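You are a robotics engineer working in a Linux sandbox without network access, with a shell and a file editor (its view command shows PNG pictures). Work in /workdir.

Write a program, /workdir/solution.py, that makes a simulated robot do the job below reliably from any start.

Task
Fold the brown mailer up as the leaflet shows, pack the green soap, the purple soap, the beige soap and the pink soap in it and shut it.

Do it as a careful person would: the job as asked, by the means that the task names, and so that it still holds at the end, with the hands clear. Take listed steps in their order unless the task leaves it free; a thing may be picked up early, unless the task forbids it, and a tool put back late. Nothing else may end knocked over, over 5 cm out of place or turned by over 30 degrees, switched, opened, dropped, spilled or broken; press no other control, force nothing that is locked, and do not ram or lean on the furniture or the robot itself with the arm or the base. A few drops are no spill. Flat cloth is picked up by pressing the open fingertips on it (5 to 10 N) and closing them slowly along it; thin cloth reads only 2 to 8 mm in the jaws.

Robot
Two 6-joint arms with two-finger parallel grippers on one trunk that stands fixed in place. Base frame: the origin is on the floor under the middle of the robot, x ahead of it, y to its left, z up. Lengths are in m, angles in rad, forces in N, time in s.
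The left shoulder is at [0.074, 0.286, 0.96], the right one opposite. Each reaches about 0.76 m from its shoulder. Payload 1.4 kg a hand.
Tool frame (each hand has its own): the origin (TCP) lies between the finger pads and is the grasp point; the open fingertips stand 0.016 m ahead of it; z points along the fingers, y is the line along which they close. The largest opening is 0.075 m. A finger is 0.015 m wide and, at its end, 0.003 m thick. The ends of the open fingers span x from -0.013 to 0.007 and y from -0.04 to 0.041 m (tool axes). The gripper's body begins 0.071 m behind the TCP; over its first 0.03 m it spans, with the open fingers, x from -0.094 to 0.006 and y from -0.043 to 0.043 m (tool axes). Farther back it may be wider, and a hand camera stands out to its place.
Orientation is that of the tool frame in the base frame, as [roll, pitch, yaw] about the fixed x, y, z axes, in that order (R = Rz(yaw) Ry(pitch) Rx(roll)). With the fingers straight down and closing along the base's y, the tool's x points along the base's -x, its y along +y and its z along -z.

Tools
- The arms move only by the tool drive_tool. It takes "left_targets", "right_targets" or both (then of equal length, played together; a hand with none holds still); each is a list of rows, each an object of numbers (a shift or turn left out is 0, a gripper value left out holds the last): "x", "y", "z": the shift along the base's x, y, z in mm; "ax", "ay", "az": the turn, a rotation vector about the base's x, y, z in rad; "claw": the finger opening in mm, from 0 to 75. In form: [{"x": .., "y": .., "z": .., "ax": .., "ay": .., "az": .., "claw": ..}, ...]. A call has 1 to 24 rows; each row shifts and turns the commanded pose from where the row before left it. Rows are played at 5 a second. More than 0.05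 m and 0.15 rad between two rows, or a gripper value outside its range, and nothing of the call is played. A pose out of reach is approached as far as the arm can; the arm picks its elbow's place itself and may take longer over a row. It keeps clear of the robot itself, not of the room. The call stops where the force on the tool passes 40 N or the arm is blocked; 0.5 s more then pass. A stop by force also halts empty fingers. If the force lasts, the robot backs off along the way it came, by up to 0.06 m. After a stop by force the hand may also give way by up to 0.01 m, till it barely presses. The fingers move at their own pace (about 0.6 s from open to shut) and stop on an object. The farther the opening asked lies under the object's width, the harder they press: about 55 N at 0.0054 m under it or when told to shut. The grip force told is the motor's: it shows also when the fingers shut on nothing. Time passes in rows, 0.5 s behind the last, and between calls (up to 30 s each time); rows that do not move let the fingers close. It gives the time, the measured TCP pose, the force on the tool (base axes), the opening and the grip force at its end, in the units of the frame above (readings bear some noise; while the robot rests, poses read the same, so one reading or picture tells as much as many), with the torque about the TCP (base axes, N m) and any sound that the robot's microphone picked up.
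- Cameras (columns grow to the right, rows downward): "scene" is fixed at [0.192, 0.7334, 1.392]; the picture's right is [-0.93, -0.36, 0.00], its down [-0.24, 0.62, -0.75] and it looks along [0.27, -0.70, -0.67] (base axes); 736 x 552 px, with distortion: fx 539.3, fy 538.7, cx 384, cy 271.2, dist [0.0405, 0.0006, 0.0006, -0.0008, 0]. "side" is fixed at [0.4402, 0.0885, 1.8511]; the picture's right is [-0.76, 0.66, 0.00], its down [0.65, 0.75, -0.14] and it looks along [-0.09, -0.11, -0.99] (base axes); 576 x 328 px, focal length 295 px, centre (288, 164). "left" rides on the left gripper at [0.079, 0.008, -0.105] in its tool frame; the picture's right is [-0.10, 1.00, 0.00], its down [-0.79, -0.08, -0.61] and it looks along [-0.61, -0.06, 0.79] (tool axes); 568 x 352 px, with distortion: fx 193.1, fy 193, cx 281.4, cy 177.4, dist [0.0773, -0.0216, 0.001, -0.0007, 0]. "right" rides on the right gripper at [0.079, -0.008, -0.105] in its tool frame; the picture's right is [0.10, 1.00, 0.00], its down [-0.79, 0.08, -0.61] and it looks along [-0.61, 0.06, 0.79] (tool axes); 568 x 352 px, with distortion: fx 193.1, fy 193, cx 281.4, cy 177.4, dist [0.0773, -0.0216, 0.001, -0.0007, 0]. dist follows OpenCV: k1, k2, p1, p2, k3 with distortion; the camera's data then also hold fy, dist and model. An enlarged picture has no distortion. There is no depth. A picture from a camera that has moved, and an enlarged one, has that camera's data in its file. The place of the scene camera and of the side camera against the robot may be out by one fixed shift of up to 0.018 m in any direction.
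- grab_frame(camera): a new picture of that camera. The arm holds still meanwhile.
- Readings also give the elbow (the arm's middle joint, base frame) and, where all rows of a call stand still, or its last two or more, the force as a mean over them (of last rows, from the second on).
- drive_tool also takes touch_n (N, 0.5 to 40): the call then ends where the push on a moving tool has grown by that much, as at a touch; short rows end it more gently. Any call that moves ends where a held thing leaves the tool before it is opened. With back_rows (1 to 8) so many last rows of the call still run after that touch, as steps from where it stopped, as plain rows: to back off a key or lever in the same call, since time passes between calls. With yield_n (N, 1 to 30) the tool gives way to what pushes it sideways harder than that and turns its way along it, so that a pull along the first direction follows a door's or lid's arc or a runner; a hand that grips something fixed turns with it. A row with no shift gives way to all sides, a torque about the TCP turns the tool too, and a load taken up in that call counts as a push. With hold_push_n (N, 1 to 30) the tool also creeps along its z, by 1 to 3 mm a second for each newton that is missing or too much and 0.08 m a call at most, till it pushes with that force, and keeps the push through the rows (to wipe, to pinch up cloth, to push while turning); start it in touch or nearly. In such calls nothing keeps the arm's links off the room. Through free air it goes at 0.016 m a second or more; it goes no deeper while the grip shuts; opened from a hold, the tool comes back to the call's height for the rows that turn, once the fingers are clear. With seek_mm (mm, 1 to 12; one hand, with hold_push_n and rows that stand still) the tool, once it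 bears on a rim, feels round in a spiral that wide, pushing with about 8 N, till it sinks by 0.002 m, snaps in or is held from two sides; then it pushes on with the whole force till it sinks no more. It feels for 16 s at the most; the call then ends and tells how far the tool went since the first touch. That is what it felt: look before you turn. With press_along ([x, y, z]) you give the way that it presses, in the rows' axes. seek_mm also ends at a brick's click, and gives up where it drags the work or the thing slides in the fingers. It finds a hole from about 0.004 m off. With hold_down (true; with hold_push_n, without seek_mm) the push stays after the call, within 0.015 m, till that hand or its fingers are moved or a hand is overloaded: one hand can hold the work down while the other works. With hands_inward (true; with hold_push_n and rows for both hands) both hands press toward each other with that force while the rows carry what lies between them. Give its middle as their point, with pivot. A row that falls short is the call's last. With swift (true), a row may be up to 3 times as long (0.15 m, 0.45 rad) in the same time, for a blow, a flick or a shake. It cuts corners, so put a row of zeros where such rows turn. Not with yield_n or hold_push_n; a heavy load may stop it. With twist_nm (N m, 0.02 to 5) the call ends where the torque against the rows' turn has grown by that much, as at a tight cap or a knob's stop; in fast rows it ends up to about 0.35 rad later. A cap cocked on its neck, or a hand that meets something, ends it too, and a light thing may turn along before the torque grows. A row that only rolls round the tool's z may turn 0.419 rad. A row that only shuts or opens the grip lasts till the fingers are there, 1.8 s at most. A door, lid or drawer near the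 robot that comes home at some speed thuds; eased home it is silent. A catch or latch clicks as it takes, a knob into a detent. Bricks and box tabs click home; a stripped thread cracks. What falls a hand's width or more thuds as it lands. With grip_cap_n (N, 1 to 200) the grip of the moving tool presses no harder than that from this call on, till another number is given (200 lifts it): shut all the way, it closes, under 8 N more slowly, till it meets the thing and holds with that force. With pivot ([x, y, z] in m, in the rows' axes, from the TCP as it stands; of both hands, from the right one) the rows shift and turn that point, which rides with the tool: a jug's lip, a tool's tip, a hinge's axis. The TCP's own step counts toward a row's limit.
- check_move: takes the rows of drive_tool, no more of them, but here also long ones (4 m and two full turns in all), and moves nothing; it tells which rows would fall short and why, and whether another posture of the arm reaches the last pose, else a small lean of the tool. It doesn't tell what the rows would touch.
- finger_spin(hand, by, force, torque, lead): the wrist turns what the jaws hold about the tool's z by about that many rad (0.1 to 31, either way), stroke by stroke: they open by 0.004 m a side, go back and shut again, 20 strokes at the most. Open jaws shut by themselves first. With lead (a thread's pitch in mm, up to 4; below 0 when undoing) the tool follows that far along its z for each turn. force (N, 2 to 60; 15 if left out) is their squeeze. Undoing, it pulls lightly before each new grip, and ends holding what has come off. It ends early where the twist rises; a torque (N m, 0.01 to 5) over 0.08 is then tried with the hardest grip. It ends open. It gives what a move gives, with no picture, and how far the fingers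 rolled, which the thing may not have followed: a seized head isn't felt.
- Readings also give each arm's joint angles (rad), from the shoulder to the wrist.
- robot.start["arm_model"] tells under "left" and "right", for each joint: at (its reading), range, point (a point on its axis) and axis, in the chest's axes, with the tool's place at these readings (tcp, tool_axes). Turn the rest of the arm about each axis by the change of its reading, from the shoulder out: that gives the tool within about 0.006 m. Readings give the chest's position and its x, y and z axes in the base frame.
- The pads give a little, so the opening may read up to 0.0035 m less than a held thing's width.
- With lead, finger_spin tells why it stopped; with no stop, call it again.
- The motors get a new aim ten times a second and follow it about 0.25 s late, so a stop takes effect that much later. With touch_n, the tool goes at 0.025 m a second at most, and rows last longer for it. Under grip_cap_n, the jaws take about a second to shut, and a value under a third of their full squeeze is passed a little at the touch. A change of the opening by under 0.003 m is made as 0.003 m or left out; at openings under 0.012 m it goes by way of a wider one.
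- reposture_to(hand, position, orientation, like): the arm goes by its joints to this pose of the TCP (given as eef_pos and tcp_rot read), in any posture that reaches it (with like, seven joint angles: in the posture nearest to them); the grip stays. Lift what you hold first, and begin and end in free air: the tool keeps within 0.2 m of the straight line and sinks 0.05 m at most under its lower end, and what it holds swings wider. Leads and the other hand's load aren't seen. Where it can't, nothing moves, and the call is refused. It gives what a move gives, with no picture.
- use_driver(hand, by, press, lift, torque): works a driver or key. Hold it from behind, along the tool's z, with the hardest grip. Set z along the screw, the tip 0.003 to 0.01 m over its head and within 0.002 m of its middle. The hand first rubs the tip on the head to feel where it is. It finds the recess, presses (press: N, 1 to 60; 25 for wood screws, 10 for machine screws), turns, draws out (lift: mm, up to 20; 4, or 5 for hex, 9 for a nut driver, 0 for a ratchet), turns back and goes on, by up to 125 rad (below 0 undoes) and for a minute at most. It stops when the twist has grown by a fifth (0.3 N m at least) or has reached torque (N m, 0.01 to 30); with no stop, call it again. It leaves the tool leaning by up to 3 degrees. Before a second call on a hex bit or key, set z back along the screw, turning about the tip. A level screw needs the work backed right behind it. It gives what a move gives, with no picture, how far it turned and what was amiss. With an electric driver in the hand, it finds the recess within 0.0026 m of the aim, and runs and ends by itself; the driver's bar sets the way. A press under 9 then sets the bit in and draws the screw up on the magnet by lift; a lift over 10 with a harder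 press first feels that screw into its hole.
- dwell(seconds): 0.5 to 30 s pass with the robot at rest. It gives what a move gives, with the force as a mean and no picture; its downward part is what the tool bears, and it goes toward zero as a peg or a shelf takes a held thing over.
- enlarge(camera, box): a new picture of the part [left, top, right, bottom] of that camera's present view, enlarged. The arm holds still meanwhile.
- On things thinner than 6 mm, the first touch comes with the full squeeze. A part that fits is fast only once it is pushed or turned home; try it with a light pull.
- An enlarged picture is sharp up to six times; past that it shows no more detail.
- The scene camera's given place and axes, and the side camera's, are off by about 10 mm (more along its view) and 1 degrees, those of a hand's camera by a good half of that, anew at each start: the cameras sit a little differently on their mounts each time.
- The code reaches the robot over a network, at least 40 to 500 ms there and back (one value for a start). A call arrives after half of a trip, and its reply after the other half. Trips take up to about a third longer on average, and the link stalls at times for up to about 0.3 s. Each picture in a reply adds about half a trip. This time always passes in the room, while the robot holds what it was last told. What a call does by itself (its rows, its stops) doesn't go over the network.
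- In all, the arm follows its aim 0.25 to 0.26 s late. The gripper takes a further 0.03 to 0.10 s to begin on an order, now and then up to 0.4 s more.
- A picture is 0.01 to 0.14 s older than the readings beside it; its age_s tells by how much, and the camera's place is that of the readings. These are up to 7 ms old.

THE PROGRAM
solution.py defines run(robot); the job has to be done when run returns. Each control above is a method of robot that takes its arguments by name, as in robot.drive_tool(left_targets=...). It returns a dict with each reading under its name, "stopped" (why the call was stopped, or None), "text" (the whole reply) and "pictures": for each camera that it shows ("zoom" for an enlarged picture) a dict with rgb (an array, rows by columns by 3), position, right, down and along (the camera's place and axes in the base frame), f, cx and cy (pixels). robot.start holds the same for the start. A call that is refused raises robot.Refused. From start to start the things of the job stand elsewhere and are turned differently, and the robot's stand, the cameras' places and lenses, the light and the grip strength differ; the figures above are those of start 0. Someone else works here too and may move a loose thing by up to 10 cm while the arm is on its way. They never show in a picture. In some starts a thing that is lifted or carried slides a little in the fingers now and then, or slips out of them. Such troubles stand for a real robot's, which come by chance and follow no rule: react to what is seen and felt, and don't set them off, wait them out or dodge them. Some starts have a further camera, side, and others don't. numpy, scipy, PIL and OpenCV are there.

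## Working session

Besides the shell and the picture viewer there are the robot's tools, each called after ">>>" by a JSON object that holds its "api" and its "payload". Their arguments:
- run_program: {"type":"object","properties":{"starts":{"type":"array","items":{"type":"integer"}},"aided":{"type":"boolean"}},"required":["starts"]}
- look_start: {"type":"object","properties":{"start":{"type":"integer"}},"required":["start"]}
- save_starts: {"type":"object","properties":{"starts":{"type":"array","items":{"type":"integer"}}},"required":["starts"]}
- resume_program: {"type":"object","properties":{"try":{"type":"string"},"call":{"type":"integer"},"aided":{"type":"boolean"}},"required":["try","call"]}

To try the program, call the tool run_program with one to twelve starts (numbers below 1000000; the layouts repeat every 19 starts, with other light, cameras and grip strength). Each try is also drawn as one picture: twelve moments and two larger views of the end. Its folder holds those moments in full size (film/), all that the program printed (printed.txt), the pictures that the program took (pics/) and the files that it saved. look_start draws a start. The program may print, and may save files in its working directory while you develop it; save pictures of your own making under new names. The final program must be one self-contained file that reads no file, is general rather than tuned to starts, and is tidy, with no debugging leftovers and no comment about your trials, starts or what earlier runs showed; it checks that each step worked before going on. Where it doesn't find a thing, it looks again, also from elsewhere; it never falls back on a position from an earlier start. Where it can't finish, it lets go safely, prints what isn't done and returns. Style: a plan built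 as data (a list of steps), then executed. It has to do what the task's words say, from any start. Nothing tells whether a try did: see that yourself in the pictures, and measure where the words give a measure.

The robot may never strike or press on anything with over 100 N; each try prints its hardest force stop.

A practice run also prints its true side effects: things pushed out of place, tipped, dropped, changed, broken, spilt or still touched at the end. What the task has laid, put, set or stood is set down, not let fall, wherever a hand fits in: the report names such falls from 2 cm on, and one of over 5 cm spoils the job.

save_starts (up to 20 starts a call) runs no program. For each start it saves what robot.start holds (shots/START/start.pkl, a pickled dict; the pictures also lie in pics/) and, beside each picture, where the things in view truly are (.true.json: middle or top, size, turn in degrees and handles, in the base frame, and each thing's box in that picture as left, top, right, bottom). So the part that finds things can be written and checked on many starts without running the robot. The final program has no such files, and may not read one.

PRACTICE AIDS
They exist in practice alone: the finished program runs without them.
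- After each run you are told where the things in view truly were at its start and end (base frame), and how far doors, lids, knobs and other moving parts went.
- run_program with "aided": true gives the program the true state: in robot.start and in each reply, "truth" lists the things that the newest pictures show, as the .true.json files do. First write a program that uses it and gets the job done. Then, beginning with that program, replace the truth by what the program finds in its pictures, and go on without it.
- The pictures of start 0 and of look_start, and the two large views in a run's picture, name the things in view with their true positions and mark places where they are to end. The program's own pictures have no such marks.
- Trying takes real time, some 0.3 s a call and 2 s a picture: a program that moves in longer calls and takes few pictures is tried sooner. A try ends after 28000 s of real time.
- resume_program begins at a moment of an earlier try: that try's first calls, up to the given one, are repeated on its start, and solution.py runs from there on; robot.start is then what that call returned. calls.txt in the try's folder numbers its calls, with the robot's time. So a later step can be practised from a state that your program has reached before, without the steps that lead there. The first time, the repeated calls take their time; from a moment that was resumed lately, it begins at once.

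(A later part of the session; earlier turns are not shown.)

```bash
cd /workdir && ls dev && wc -l dev/*.py && cat dev/build.py && cat dev/kin.py dev/cam.py dev/blank.py
```

```text
arm.py
bench.py
blank.py
body.py
build.py
cam.py
debug.py
e0.py
e1.py
e2.py
e3.py
e4.py
ed.py
fake.py
kin.py
last.sh
lib.py
mk.sh
mont.py
old
pack.py
pics.py
plot.py
show.py
skills.py
table.py
track.py
   181 dev/arm.py
   257 dev/bench.py
   106 dev/blank.py
   134 dev/body.py
    13 dev/build.py
    59 dev/cam.py
   106 dev/debug.py
    65 dev/e0.py
    46 dev/e1.py
    39 dev/e2.py
    32 dev/e3.py
    24 dev/e4.py
     9 dev/ed.py
    42 dev/fake.py
   160 dev/kin.py
    16 dev/lib.py
    11 dev/mont.py
   151 dev/pack.py
     6 dev/pics.py
    10 dev/plot.py
    40 dev/show.py
   362 dev/skills.py
   117 dev/table.py
   250 dev/track.py
  2236 total
import sys,glob,pickle,base64,zlib,ast,os
# build.py exp.py [run step|cNNN]
mods=os.environ.get('MODS','kin cam blank body arm track table bench skills pack').split()
src=''.join(open(f'/workdir/dev/{m}.py').read() for m in mods)+open('/workdir/dev/debug.py').read()+'\n'+open(sys.argv[1]).read()
st=''
if len(sys.argv)>2:
    d=sorted(glob.glob(f'/workdir/runs/{sys.argv[2]}*'))[0]
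    if sys.argv[3][0]=='c':
        n=int(sys.argv[3][1:]); s=pickle.load(open(glob.glob(f'{d}/c{n:04d}_*.pkl')[0],'rb'))['state']; s.update(calls=n,step=0); s.setdefault('bench',pickle.load(open(sorted(glob.glob(d+'/state*.pkl'))[-1],'rb'))['bench']); raw=pickle.dumps(s)
    else: raw=open(f'{d}/state{int(sys.argv[3]):02d}.pkl','rb').read()
    st=base64.b64encode(zlib.compress(raw)).decode()
    print('resume',os.path.basename(d),'call',pickle.loads(raw)['calls'])
src+=f'\nSTATE={st!r}\n'; ast.parse(src); open('/workdir/solution.py','w').write(src)
import functools
from typing import Callable, NamedTuple

import cv2
import numpy as np
from scipy import ndimage
from scipy.optimize import least_squares
from scipy.sparse.csgraph import dijkstra
from scipy.spatial import ConvexHull, cKDTree
from scipy.spatial.transform import Rotation as Rot

MM, DEG = 0.001, np.pi / 180
TABLE = 0.74
HANDS = ("left", "right")
OTHER = {"left": "right", "right": "left"}
EX, EY, EZ = np.eye(3)
NOTHING = np.array([[0, 0, -9.0]])


class Trouble(Exception):
    """A step can't be done as things stand."""


# ---------------------------------------------------------------- geometry

def rot(vector):
    return Rot.from_rotvec(vector).as_matrix()


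def rotvec(matrix):
    return Rot.from_matrix(matrix).as_rotvec()


def norm(v):
    return np.linalg.norm(v, axis=-1)


def unit(v):
    v = np.asarray(v, float)
    return v / np.maximum(norm(v), 1e-12)[..., None]


def wrapped(angle, period=2 * np.pi):
    return (angle + period / 2) % period - period / 2


def frame(R=np.eye(3), p=(0, 0, 0)):
    R, p = np.asarray(R), np.asarray(p)
    T = np.zeros(np.broadcast_shapes(R.shape[:-2], p.shape[:-1]) + (4, 4))
    T[..., :3, :3], T[..., :3, 3], T[..., 3, 3] = R, p, 1
    return T


def turned(R, v):
    return (R @ np.asarray(v, float)[..., None])[..., 0]


def inv(T):
    back = np.swapaxes(T[..., :3, :3], -1, -2)
    return frame(back, -turned(back, T[..., :3, 3]))


def apply(T, points):
    """The points (one, or rows of them) moved by each of the motions T."""
    points = np.asarray(points, T.dtype)
    shift = T[..., :3, 3] if points.ndim == 1 else T[..., None, :3, 3]
    return points @ np.swapaxes(T[..., :3, :3], -1, -2) + shift


def about(point, axis, angle):
    """The motion that turns by angle about the line through point along axis."""
    R = rot(np.asarray(axis, float) * angle)
    return frame(R, point - R @ point)


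def shifted(T, d):
    return frame(T[..., :3, :3], T[..., :3, 3] + d)


def blend(A, B, t):
    return frame(rot(t * rotvec(B[:3, :3] @ A[:3, :3].T)) @ A[:3, :3], A[:3, 3] + t * (B[:3, 3] - A[:3, 3]))


def axes(z, x):
    """Tool axes with the fingers along z and the camera side as near to x as can be."""
    z = unit(z)
    x = unit(np.asarray(x, float) - np.dot(x, z) * z)
    return np.column_stack([x, np.cross(z, x), z])


def on_table(x, y, yaw, z=TABLE + MM):
    return frame(rot(EZ * yaw), (x, y, z))


def yaw_of(T):
    return np.arctan2(T[1, 0], T[0, 0])


# ---------------------------------------------------------------- the arms

SHOULDER = {"left": np.array([0.06, 0.3, 0.96]), "right": np.array([0.06, -0.3, 0.96])}
UPPER, FORE, FORE_BEND = 0.264, np.hypot(0.245, 0.06), np.arctan2(0.06, 0.245)
LIMITS = np.array([[-2.58, 2.58], [-1.536, 2.059], [0.035, 3.054], [-1.536, 1.536], [-1.536, 1.536], [-2.059, 2.059]])
TIP = np.array([0, 0, 0.016])


def joints(hand, T):
    """Joint angles (elbow up) for tool poses T; out of reach, the elbow is straight."""
    x, z = T[..., :3, 0], T[..., :3, 2]
    w = T[..., :3, 3] - 0.044 * x - 0.1663 * z - SHOULDER[hand]
    q1 = np.arctan2(w[..., 1], w[..., 0])
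    c, s = np.cos(q1), np.sin(q1)
    zr, zt = z[..., 0] * c + z[..., 1] * s, z[..., 1] * c - z[..., 0] * s
    xr, xt = x[..., 0] * c + x[..., 1] * s, x[..., 1] * c - x[..., 0] * s
    pitch, q5 = np.arctan2(-zr, -z[..., 2]), np.arcsin(np.clip(zt, -1, 1))
    r = np.hypot(w[..., 0], w[..., 1]) + 0.074 * np.sin(pitch) - 0.02
    h = w[..., 2] + 0.074 * np.cos(pitch)
    bend = np.arccos(np.clip((r * r + h * h - UPPER ** 2 - FORE ** 2) / (2 * UPPER * FORE), -1, 1))
    q2 = np.arctan2(r, h) - np.arctan2(FORE * np.sin(bend), UPPER + FORE * np.cos(bend))
    q3 = bend + FORE_BEND
    q6 = np.arctan2(xt / np.maximum(np.cos(q5), 1e-9), x[..., 2] * np.sin(pitch) - xr * np.cos(pitch))
    return np.stack([q1, q2, q3, pitch + np.pi - q2 - q3, q5, q6], -1)


def leeway(q):
    """The least angle by which a joint stays off its stop, or the elbow off being stretched."""
    return np.minimum(np.minimum(q - LIMITS[:, 0], LIMITS[:, 1] - q).min(-1), 0.5 * (q[..., 2] - FORE_BEND - 0.25))


def chain(hand, q):
    """Tool poses for joint angles q, with a point on each joint's axis and those axes."""
    a1, a2, a3, a4, a5, a6 = np.moveaxis(np.asarray(q)[..., None], -2, 0)
    out, side = np.cos(a1) * EX + np.sin(a1) * EY, np.cos(a1) * EY - np.sin(a1) * EX

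    def way(angle):
        return np.sin(angle) * out + np.cos(angle) * EZ
    p1 = SHOULDER[hand] + 0 * out
    p2 = p1 + 0.02 * out
    p3 = p2 + UPPER * way(a2)
    p4 = p3 + FORE * way(a2 + a3 - FORE_BEND)
    down, ahead = way(a2 + a3 + a4), way(a2 + a3 + a4 - np.pi / 2)
    p5 = p4 + 0.074 * down
    z, y = np.cos(a5) * down + np.sin(a5) * side, np.cos(a5) * side - np.sin(a5) * down
    x, y = np.sin(a6) * y - np.cos(a6) * ahead, np.cos(a6) * y + np.sin(a6) * ahead
    T = frame(np.stack([x, y, z], -1), p5 + 0.044 * x + 0.1663 * z)
    return T, np.stack([p1, p2, p3, p4, p5, p5], -2), np.stack([EZ + 0 * out, side, side, side, ahead, z], -2)


def torques(hand, q, force):
    """The joint torques with which the fingertips push with this force."""
    T, points, ways = chain(hand, q)
    return turned(np.cross(ways, apply(T, TIP)[..., None, :] - points), force)


def weight(hand, q):
    """The torques that the arm's own weight puts on its joints."""
    T, p, ways = chain(hand, q)
    parts = [((p[1] + p[2]) / 2, 1.4, 2), ((p[2] + p[3]) / 2, 1.0, 3), (p[3], 0.4, 3), (p[4], 0.35, 4),
             (apply(T, [-0.035, 0, -0.1]), 0.8, 6)]
    return sum((np.cross(at - p, -9.81 * mass * EZ) * ways).sum(1) * (np.arange(6) < borne_by) for at, mass, borne_by in parts)


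# ---------------------------------------------------------------- pictures

class View:
    """A picture with its lens and the pose (camera to base) that came with it."""

    def __init__(self, picture):
        self.rgb = np.asarray(picture["rgb"])[..., :3].astype(np.float32)
        self.size = np.array(self.rgb.shape[1::-1])
        self.focal = np.array([picture["f"], picture.get("fy", picture["f"])])
        self.centre = np.array([picture["cx"], picture["cy"]])
        self.dist = np.asarray(picture.get("dist", np.zeros(5)), float)
        turn = Rot.from_matrix(np.column_stack([picture[k] for k in ("right", "down", "along")])).as_matrix()
        self.pose = frame(turn, picture["position"])

    def pixels(self, p):
        """Pixels of points given in the camera's axes; those that it can't see land far outside."""
        k1, k2, p1, p2, k3 = self.dist
        depth = np.maximum(p[..., 2], 1e-4)
        x, y = p[..., 0] / depth, p[..., 1] / depth
        r2 = np.minimum(x * x + y * y, 3.2)
        gain = 1 + r2 * (k1 + r2 * (k2 + r2 * k3))
        u = x * gain + 2 * p1 * x * y + p2 * (r2 + 2 * x * x)
        v = y * gain + 2 * p2 * x * y + p1 * (r2 + 2 * y * y)
        return np.clip(np.stack([u, v], -1), -20, 20) * self.focal + self.centre

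    def project(self, points, pose):
        return self.pixels(apply(inv(pose), points))

    def on_level(self, uv, z, pose):
        """Where the rays through these pixels meet the level plane at height z."""
        K = np.array([[self.focal[0], 0, self.centre[0]], [0, self.focal[1], self.centre[1]], [0, 0, 1]])
        xy = cv2.undistortPoints(np.asarray(uv, float).reshape(-1, 1, 2), K, self.dist)[:, 0]
        ways = np.column_stack([xy, np.ones(len(xy))]) @ pose[:3, :3].T
        return pose[:3, 3] + ways * ((z - pose[2, 3]) / np.minimum(ways[:, 2:], -1e-6))

    def holds(self, uv, border=2):
        return np.all((uv >= border) & (uv <= self.size - 1 - border), -1)


def sample(image, uv):
    uv = np.atleast_2d(uv).astype(np.float32)
    grid = uv if uv.ndim == 3 else uv[None]
    out = cv2.remap(image, grid[..., 0], grid[..., 1], cv2.INTER_LINEAR, borderMode=cv2.BORDER_REPLICATE)
    return out if uv.ndim == 3 else out[0]


def nudge(T, d):
    """T shifted by d[:3] and turned by d[3:] in its own axes."""
    return T @ frame(rot(d[3:6]), d[:3])


def peak(score, steps):
    """For each row of score, the place of its highest value between the steps, and that value."""
    i = np.clip(score.argmax(1), 1, score.shape[1] - 2)
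    a, b, c = (np.take_along_axis(score, (i + k)[:, None], 1)[:, 0] for k in (-1, 0, 1))
    part = np.clip(0.5 * (a - c) / np.minimum(a - 2 * b + c, -1e-9), -1, 1)
    return steps[i] + part * (steps[1] - steps[0]), b



# ---------------------------------------------------------------- the mailer

HALF_CARD = 1 * MM
SIDES = {"right": 1, "left": -1}
ENDS = {"back": 1, "front": -1}
SLOT = [(79.1, 17.8), (83.3, 17.8), (83.3, 41.5), (79.1, 41.5)]


def mirrored(half):
    """A panel's outline from its half at x > 0."""
    return half + [(-x, y) for x, y in half[::-1]]


def cut_panels():
    """The flat blank in mm, x to its right, y to its lid: name -> (parent, crease point, outward way, outline)."""
    arc = np.linspace(0, np.pi / 2, 6)
    notch = [(11 * np.cos(a), -108.3 + 11 * np.sin(a)) for a in arc[:-1]]
    corner = [(49.8 + 23 * np.cos(a), 241.6 + 23 * np.sin(a)) for a in arc]
    panels = {
        "base": (None, None, None, mirrored([(87.1, -56.2), (87.1, 56.2)])),
        "front wall": ("base", (0, -56.2), (0, -1), mirrored([(84, -56.2), (84, -108.3)] + notch)),
        "back wall": ("base", (0, 56.2), (0, 1), mirrored([(84, 56.2), (84, 108.3)])),
        "lid": ("back wall", (0, 108.3), (0, 1), mirrored([(76.8, 108.3), (76.8, 217.6)])),
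        "tuck flap": ("lid", (0, 217.6), (0, 1), mirrored([(72.8, 217.6)] + corner)),
    }
    ear = [(84, 58.8), (132, 58.8), (136, 62.8), (136, 90.8), (112, 104.8), (84, 106.3)]
    wing = [(76.8, 110.8), (84, 112.3), (91, 115.7), (98, 122.1), (105.8, 131.5), (113.7, 144.4), (120.7, 157.3),
            (120.7, 196.8), (76.8, 212.1)]
    inner = [(145.5, 53.6), (195.3, 50.5), (195.3, 40.5), (197.7, 38.5), (197.7, 21), (195.3, 19)]
    for side, s in SIDES.items():
        def add(name, parent, half, both=False, end=1):
            points = half + [(x, -y) for x, y in half[::-1]] if both else half
            panels[f"{side} {name}"] = (parent, (s * half[0][0], 0), (s, 0), [(s * x, end * y) for x, y in points])
        for end, e in ENDS.items():
            add(f"{end} ear", f"{end} wall", ear, end=e)
        add("outer wall", "base", [(87.1, 57), (139.5, 57)], True)
        add("wall top", f"{side} outer wall", [(139.5, 54), (145.5, 53.6)], True)
        add("inner wall", f"{side} wall top", inner, True)
        add("wing", "lid", wing)
    return panels


class Blank:
    """The blank's shape: its panels and creases, with points on the panels' rims and faces."""

    def __init__(self):
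        panels = cut_panels()
        self.names = list(panels)
        self.index = {name: i for i, name in enumerate(self.names)}
        self.parent = [self.index.get(p[0], -2) for p in panels.values()]
        self.crease = np.array([[*(p[1] or (0, 0)), 0] for p in panels.values()]) * MM
        self.outward = np.array([[*(p[2] or (1, 0)), 0] for p in panels.values()], float)
        self.axis = np.cross(self.outward, EZ)
        self.carries = np.eye(len(panels), dtype=bool)
        for i, parent in list(enumerate(self.parent))[1:]:
            self.carries[:, i] |= self.carries[:, parent]
        self.outline = [np.array([[x, y, 0] for x, y in p[3]]) * MM for p in panels.values()]
        slots = [np.array([[s * x, e * y, 0] for x, y in SLOT]) * MM for s in (1, -1) for e in (1, -1)]
        self.map = np.full((1200, 1200), -1, np.int16)
        rim = []
        for i, outline in list(enumerate(self.outline)) + [(-1, slot) for slot in slots]:
            cv2.fillPoly(self.map, [np.round((outline[:, :2] * 2000 + 600) * 16).astype(np.int32)], i, shift=4)
            after = np.roll(outline, -1, 0)
            turn = np.sign(np.cross(outline, after)[:, 2].sum() * (i + 0.5))
            for a, b in zip(outline, after):
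                count = int(norm(b - a) / (4 * MM) + 0.3)
                rim += [(a + (k + 0.5) / count * (b - a), np.cross(unit(b - a), EZ) * turn, max(i, 0)) for k in range(count)]
        self.points, self.normals, self.owner = map(np.array, zip(*rim))
        self.beyond = self.panel_at(self.points + self.normals * 0.9 * MM)
        self.at_root = self.beyond == np.take(self.parent, self.owner)
        self.hinged = np.bincount(self.owner, self.at_root) * 4 * MM
        rims = [np.vstack([np.linspace(a, b, 1 + int(norm(b - a) / 0.02), endpoint=False) for a, b in zip(outline, np.roll(outline, -1, 0))])
                for outline in self.outline]
        self.rim, self.rim_ends = np.vstack(rims), np.cumsum([len(rim) for rim in rims])[:-1]
        self.rim_owner = np.repeat(np.arange(len(rims)), [len(rim) for rim in rims])
        grid = np.stack(np.meshgrid(np.arange(-200, 201, 8), np.arange(-108, 270, 8), [0]), -1).reshape(-1, 3) * MM
        self.face = grid[self.panel_at(grid) >= 0]
        self.skin = np.vstack([self.points, self.face])
        self.skin_owner = np.r_[self.owner, self.panel_at(self.face)]

    def panel_at(self, flat):
        cell = np.clip(np.round(flat[..., :2] * 2000 + 600), 0, 1199).astype(int)
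        return self.map[cell[..., 1], cell[..., 0]]

    def frames(self, pose, angles):
        """For each panel, the motion from the flat drawing to its place."""
        R = rot(self.axis * angles[:, None])
        out = frame(R, self.crease - turned(R, self.crease))
        out[0] = pose
        for i in range(1, len(out)):
            out[i] = out[self.parent[i]] @ out[i]
        return out

    def hinges(self, frames):
        """A point on each crease, and each crease's direction."""
        return turned(frames[:, :3, :3], self.crease) + frames[:, :3, 3], turned(frames[:, :3, :3], self.axis)

    def cloud(self, frames):
        T = frames[self.skin_owner]
        return turned(T[:, :3, :3], self.skin) + T[:, :3, 3]


BLANK = Blank()
```

```bash
cd /workdir && cat dev/body.py dev/arm.py
```

```text
# ---------------------------------------------------------------- the room that an arm takes up

GRID_START, GRID_END, CELL = np.array([-140, 0, -250]), np.array([160, 120, 62]), 2
PAD_Z, PAD_THICKNESS = np.array([-48, -12, 19]), np.array([22.5, 7.45, 1.97])
BALL = np.array([[x, y, z] for x in (-1, 0, 1) for y in (-1, 0, 1) for z in (-1, 0, 1) if x or y or z], float)
LINK_RADIUS = 0.072


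class Shape:
    """The hand at one opening (mm), as a grid of distances and as points on its skin."""

    def __init__(self, opening):
        x, y, z = np.ogrid[tuple(slice(a, b, CELL) for a, b in zip(GRID_START, GRID_END))]
        half, deep = opening / 2, (x >= -94) & (x <= 6)
        solid = ((x <= 6) & (x >= -5 - 0.92 * (16 - z)) & (z <= 16) & (z >= -56) & (y >= half - 1)
                 & (y <= half + np.interp(z, PAD_Z, PAD_THICKNESS)))
        solid |= deep & (z >= -80) & (z <= -48) & (y <= half + 33)
        solid |= deep & (z >= -94) & (z <= -70) & (y <= 44)
        solid |= (np.hypot(x + 44, y) <= 30) & (z <= -90) & (z >= -200)
        solid |= (x >= -94) & (x <= 80) & (np.hypot(y, z + 116) <= 18)
        solid |= np.hypot(np.hypot(x - 87, y - 6), z + 120) <= 26
        gap = np.minimum(ndimage.distance_transform_edt(~solid) * CELL, 40) * MM
        wanted = np.clip(np.hypot(np.hypot(x, y - half), z - 16), 20, 80) * 0.1 * MM
        self.gap, self.share = gap.astype(np.float16), (gap / wanted).astype(np.float16)
        self.share[gap >= 40 * MM] = 5
        cells = np.argwhere(solid & ~ndimage.binary_erosion(solid))
        skin = (cells * CELL + GRID_START) * MM
        skin = np.vstack([skin, skin * [1, -1, 1]])
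        self.skin = thinned(skin, 10 * MM)
        self.hull = thinned(skin[ConvexHull(skin).vertices], 4 * MM)
        self.hull_wanted = wanted[tuple(self.cells(self.hull).T)]
        self.behind_tips = self.hull[:, 2] < 0

    @staticmethod
    def cells(points):
        p = points * np.float32(1 / MM / CELL)
        p[..., 1] = np.abs(p[..., 1])
        return np.clip(p + np.float32(0.5 - GRID_START / CELL), 0, (GRID_END - GRID_START) // CELL - 1).astype(np.int16)


@functools.cache
def shape_at(opening):
    return Shape(opening)


def shape(opening):
    return shape_at(4 * round(opening / MM / 4))


def thinned(points, cell):
    return points[np.unique(np.round(points / cell), axis=0, return_index=True)[1]]


def link_balls(hand, q):
    """The middles of balls that cover the arm from its elbow to its wrist."""
    _, p, ways = chain(hand, q)
    elbow, wrist, last = p[..., 2, :], p[..., 3, :], p[..., 4, :]
    along = [elbow + t * (wrist - elbow) for t in np.linspace(0, 1, 6)]
    motor = [wrist + t * (last - wrist) + ahead * ways[..., 4, :] for t, ahead in ((0.3, 0.04), (0.8, 0.06), (1, 0))]
    return np.stack(along + motor, -2)


def trunk_gap(p):
    bar = np.hypot(np.maximum(p[..., 0] - 0.15, 0), np.maximum(p[..., 2] - 0.855, 0))
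    column = np.hypot(p[..., 0] - 0.06, np.abs(p[..., 1]) - 0.3) - 0.065
    return np.minimum(np.minimum(bar, column), p[..., 0] - 0.06)


def clearance(arm, poses, opening, cloud, working=True, floor=TABLE):
    """How clear the arm is of the cloud, the table and the trunk at each pose: in m or, for a working hand,
    as a multiple of a margin that dwindles toward the fingertips."""
    hand = shape(opening)
    grid, wanted, margin = (hand.share, hand.hull_wanted, 8 * MM) if working else (hand.gap, 1, 1)
    hull = apply(poses, hand.hull)
    height = np.where(hand.behind_tips | (not working), hull[..., 2] - floor, 1)
    least = (np.minimum(height, trunk_gap(hull)) / wanted).min(1)
    balls = link_balls(arm.hand, arm.solve(poses))
    links = np.hstack([cKDTree(cloud).query(balls, distance_upper_bound=0.1)[0], trunk_gap(balls[:, -3:]) + 0.034])
    least = np.minimum(least, (links.min(1) - LINK_RADIUS) / margin)
    for i in range(0, len(poses), 64):
        some = poses[i:i + 64]
        middle = some[:, :3, 3].mean(0)
        near = cloud[norm(cloud - middle) < 0.27 + norm(some[:, :3, 3] - middle).max()]
        cells = hand.cells(apply(inv(some).astype(np.float32), near))
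        least[i:i + 64] = np.minimum(least[i:i + 64], grid[cells[..., 0], cells[..., 1], cells[..., 2]].min(1, initial=5))
    return least


def arm_cloud(arm, poses, openings):
    """Points on the arm's skin at these poses."""
    balls = link_balls(arm.hand, arm.solve(poses))[..., None, :] + LINK_RADIUS * unit(BALL)
    hands = [apply(pose, shape(opening).skin) for pose, opening in zip(poses, np.broadcast_to(openings, len(poses)))]
    return thinned(np.vstack([*hands, balls.reshape(-1, 3)]), 10 * MM)


def route(arm, goal, opening, things, other):
    """Poses that take the hand to the goal through free air, found on a lazily checked road map."""
    def between(a, b):
        return np.linspace(a, b, 2 + int(norm((a - b) * reach) / 0.012))

    def gaps(qs):
        at = arm.placed(qs)
        return np.minimum(clearance(arm, at, opening, things, False), 0.7 * clearance(arm, at, opening, other, False, 0))

    reach = np.array([0.45, 0.45, 0.4, 0.26, 0.19, 0.11])
    ends = np.array([arm.solve(arm.aim), arm.solve(goal)])
    at_ends = gaps(ends)
    random = np.random.default_rng(0)
    mixed = np.clip(random.uniform(-0.5, 1.5, (400, 1)) + random.normal(0, 0.15, (400, 6)), 0, 1)
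    poses = arm.placed(ends[0] + mixed * (ends[1] - ends[0]))
    nodes = arm.solve(shifted(poses, (random.normal(0, 0.06, (400, 3)) + 0.1 * EZ) * random.uniform(0.2, 1.4, (400, 1))))
    nodes = nodes[leeway(nodes) > 0.05]
    nodes = np.vstack([ends, nodes[gaps(nodes) > 0.022][:120]])
    cost = norm((nodes[:, None] - nodes) * reach) + 0.03
    checked = set()
    for _ in range(400):
        far, came = dijkstra(cost, indices=1, return_predecessors=True)
        if far[0] > 50:
            break
        way = [0]
        while way[-1] != 1:
            way.append(came[way[-1]])
        for a, b in (leg for leg in zip(way, way[1:]) if leg not in checked):
            qs = between(nodes[a], nodes[b])
            allowed = (0.8 * at_ends - MM + 0.08 * norm((qs[:, None] - ends) * reach)).min(1)
            if np.any(gaps(qs) < np.minimum(allowed, 0.022)):
                cost[a, b] = cost[b, a] = 100
                break
            checked.add((a, b))
        else:
            return list(arm.placed(np.vstack([between(nodes[a], nodes[b])[1:] for a, b in zip(way, way[1:])])))
    raise Trouble(f"no free way for the {arm.hand} hand")


# ---------------------------------------------------------------- soft joints

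STIFFNESS = np.array([80, 80, 80, 10, 10, 10.0])
FRICTION_LAG = np.array([7, 19, 18, 21, 15, 14]) * 1e-3
FLEX = np.array([0.2, 0.6, 0.6, 4.6, 2.7, 0.8]) * 1e-3
PLAY = np.array([3.1, 1.6, 1.1, 0.8, 1.5, 0.7]) * 1e-3
STAND, ZEROS, LEFTOVER, ERRORS = slice(0, 5), slice(5, 11), slice(11, 17), 17
ERROR_MEAN = np.r_[0, 0, 0, 0, -20, 0, 3, 5, -5, -4, -4, np.zeros(6)] * 1e-3
ERROR_SPREAD = np.r_[8, 4, 4, 5, 8, 8, 12, 10, 50, 20, 40, 0.8, 0.8, 0.8, 5, 5, 5] * 1e-3
TOOL_SHIFT = frame(p=(-0.5 * MM, 0, -1.4 * MM))
ROW = ("x", "y", "z", "ax", "ay", "az", "claw")
MOUNTS = {"left": frame(rot([-0.495, -0.548, 1.601]), (0.079, 0.008, -0.1045)),
          "right": frame(rot([-0.533, -0.485, 1.415]), (0.079, -0.008, -0.1045))}


class Arm:
    """One arm: what it reads, what it was told, and where its hand truly is by the errors found so far."""

    def __init__(self, hand, reply):
        self.hand, self.errors, self.mount, self.card_tint = hand, ERROR_MEAN.copy(), MOUNTS[hand], None
        self.read(reply)
        self.told_mount = inv(self.reading) @ View(reply["pictures"][hand]).pose
        self.order, self.way, self.force = self.q, np.zeros(6), np.zeros(3)
        self.lag = {1: FRICTION_LAG.copy(), -1: FRICTION_LAG.copy()}
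        self.claw, self.aim = self.opening, self.pose()
        self.way_out = None     # while it is at the card: a pose to draw back to
        self.anchor = None      # while it holds the mailer: where its fingertips were at first
        self.load = None

    @property
    def holds(self):
        return self.anchor is not None

    def read(self, reply):
        self.opening = reply[self.hand + "_gripper_width"]
        self.reads(frame(Rot.from_euler("xyz", reply[self.hand + "_tcp_rot"]).as_matrix(), reply[self.hand + "_eef_pos"]))

    def reads(self, pose):
        self.reading, self.q = pose, joints(self.hand, pose)

    def stand(self, errors):
        return shifted(about(SHOULDER[self.hand], [*errors[3:5], 0], 1), errors[:3])

    def placed(self, q, errors=None):
        """True hand poses for joint readings, without the give under load."""
        errors = self.errors if errors is None else errors
        return self.stand(errors) @ chain(self.hand, q + errors[ZEROS])[0] @ nudge(TOOL_SHIFT, errors[LEFTOVER])

    def solve(self, poses):
        nominal = inv(self.stand(self.errors)) @ poses @ inv(nudge(TOOL_SHIFT, self.errors[LEFTOVER]))
        return joints(self.hand, nominal) - self.errors[ZEROS]

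    def give(self, q, order):
        load = weight(self.hand, q) - (order - q) * STIFFNESS
        return FLEX * load + PLAY * np.tanh(load / (STIFFNESS * 0.003))

    def pose(self):
        return self.placed(self.q + self.give(self.q, self.order))

    def lags(self, way):
        return np.where(way > 0, self.lag[1], self.lag[-1]) * way

    def spring(self, q, force):
        return torques(self.hand, q, force) / STIFFNESS

    def strained(self, poses, forces):
        """Where the hand is told to go, for it to push with these forces at these poses."""
        q = self.solve(poses)
        return self.placed(q + self.spring(q, forces))

    def orders(self, poses, forces):
        """Joint orders that lead through the poses with these pushes, ahead of the joints' friction."""
        held, out = self.q, []
        for goal, force in zip(self.solve(np.array(poses)), forces):
            spring = self.spring(goal, force)
            goal = goal - self.give(goal, goal + spring + self.lags(self.way))
            self.way = np.where(np.abs(goal - held) > 0.002, np.sign(goal - held), self.way)
            held = np.where((goal - held) * self.way > 0, goal, held)
            out.append(goal + spring + self.lags(self.way))
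        self.aim, self.force = poses[-1], forces[-1]
        return out

    def correction(self):
        """An order that takes the hand the rest of the way to its aim."""
        goal = self.solve(self.aim) - self.give(self.q, self.order)
        short, spring = goal - self.q, self.spring(self.q, self.force)
        spent = self.order - self.q - spring
        moving = np.abs(short) > 0.0012 * np.array([1, 1, 1, 1.5, 2, 4])
        self.way = np.where(moving, np.sign(short), self.way)
        lag = np.where(spent * self.way > 0.7 * FRICTION_LAG, spent, self.lags(self.way))
        return np.where(moving, goal + lag, self.q + 0.7 * spent) + spring

    def learn_lags(self, before):
        """Take the friction of the joints that have just moved through free air from how far they trail."""
        trail = np.clip((self.order - self.q) * self.way, 0.3 * FRICTION_LAG, 2.5 * FRICTION_LAG)
        for way, lag in self.lag.items():
            lag += np.where((self.way == way) & ((self.q - before) * way > 0.03), 0.5 * (trail - lag), 0)

    def miss(self):
        return apply(self.pose(), TIP) - apply(self.aim, TIP)

    def gave(self):
        """How far a holding hand has been pushed aside."""
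        return (apply(self.reading, TIP) - self.anchor) * [1, 1, 0] if self.holds else np.zeros(3)

    def effort(self):
        """The push at the fingertips that the motors' effort stands for, friction included."""
        lever = self.spring(self.q, np.eye(3)).T
        return np.linalg.lstsq(lever / FRICTION_LAG[:, None], (self.order - self.q) / FRICTION_LAG, rcond=None)[0]


class Driver:
    """Moves the arms through the robot's tools."""

    def __init__(self, robot):
        self.robot, self.heard = robot, []
        self.arms = {hand: Arm(hand, robot.start) for hand in HANDS}

    def other(self, arm):
        return self.arms[OTHER[arm.hand]]

    def shoot(self, arm):
        view = View(self.call("grab_frame", camera=arm.hand)["pictures"][arm.hand])
        arm.reads(view.pose @ inv(arm.told_mount))
        return view

    def call(self, tool, **arguments):
        reply = getattr(self.robot, tool)(**arguments)
        self.heard += str(reply.get("heard", "")).replace(",", " ").split()
        for arm in self.arms.values():
            if arm.hand + "_eef_pos" in reply:
                arm.read(reply)
        return reply

    def restart(self, arm):
        """Make the arm's order known again, where it stands."""
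        here = arm.reading
        self.call("reposture_to", hand=arm.hand, position=here[:3, 3].tolist(),
                  orientation=Rot.from_matrix(here[:3, :3]).as_euler("xyz").tolist())
        arm.order, arm.force = joints(arm.hand, here), np.zeros(3)
        arm.aim = arm.pose()

    def play(self, arm, orders, claws, **options):
        """Play a list of joint orders, each with its opening."""
        poses = chain(arm.hand, np.array([arm.order, *orders]))[0]
        steps = np.hstack([np.diff(poses[:, :3, 3], axis=0) / MM, rotvec(poses[1:, :3, :3] @ inv(poses[:-1])[:, :3, :3])])
        parts = 1 + np.maximum(norm(steps[:, :3]) / 49, norm(steps[:, 3:]) / 0.148).astype(int)
        table = np.column_stack([steps / parts[:, None], np.clip(np.broadcast_to(claws, len(orders)) / MM, 0, 75)])
        rows = [dict(zip(ROW, row)) for row in np.repeat(table, parts, 0).tolist()]
        arm.order, arm.claw = orders[-1], table[-1, -1] * MM
        for i in range(0, len(rows), 24):
            reply = self.call("drive_tool", **{arm.hand + "_targets": rows[i:i + 24]}, **options)
            if reply["stopped"] or "out of reach" in reply["text"]:
                for each in self.arms.values():
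                    self.restart(each)
                raise Trouble(reply["stopped"] or "the arm fell short")

    def move(self, arm, poses, force=(0, 0, 0), pace=0.012, settle=0, within=MM, claws=None, **options):
        """Lead the hand through the poses, pace m a row, with its push and opening at the end or at each pose."""
        poses = [arm.aim] + list(np.reshape(poses, (-1, 4, 4)))
        forces = np.vstack([arm.force, np.broadcast_to(force, (len(poses) - 1, 3))])
        claws = np.r_[arm.claw, np.broadcast_to(arm.claw if claws is None else claws, len(poses) - 1)]
        rows = [max(norm(b[:3, 3] - a[:3, 3]) / pace, norm(rotvec(b[:3, :3] @ a[:3, :3].T)) / min(8 * pace, 0.13), 1e-3)
                for a, b in zip(poses, poses[1:])]
        clock = np.r_[0, np.cumsum(np.max([rows, norm(np.diff(forces, axis=0)) / 8, np.abs(np.diff(claws)) / pace], 0))]
        at = np.interp(np.r_[np.linspace(0, clock[-1], int(clock[-1]) + 2)[1:], clock[-1]], clock, np.arange(len(poses)))
        legs = np.minimum(at.astype(int), len(poses) - 2)
        forces = forces[legs] + (at - legs)[:, None] * (forces[legs + 1] - forces[legs])
        orders = arm.orders([blend(poses[i], poses[i + 1], t - i) for i, t in zip(legs, at)], forces)
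        self.play(arm, orders, np.interp(at, np.arange(len(poses)), claws), **options)
        self.settle(arm, settle, within)

    def settle(self, arm, times, within=MM):
        for _ in range(times):
            if norm(arm.miss()) > within:
                self.play(arm, [arm.correction()] * 2, arm.claw)

    def set_claw(self, arm, opening, **options):
        self.play(arm, [arm.order] * 3, opening, **options)
```

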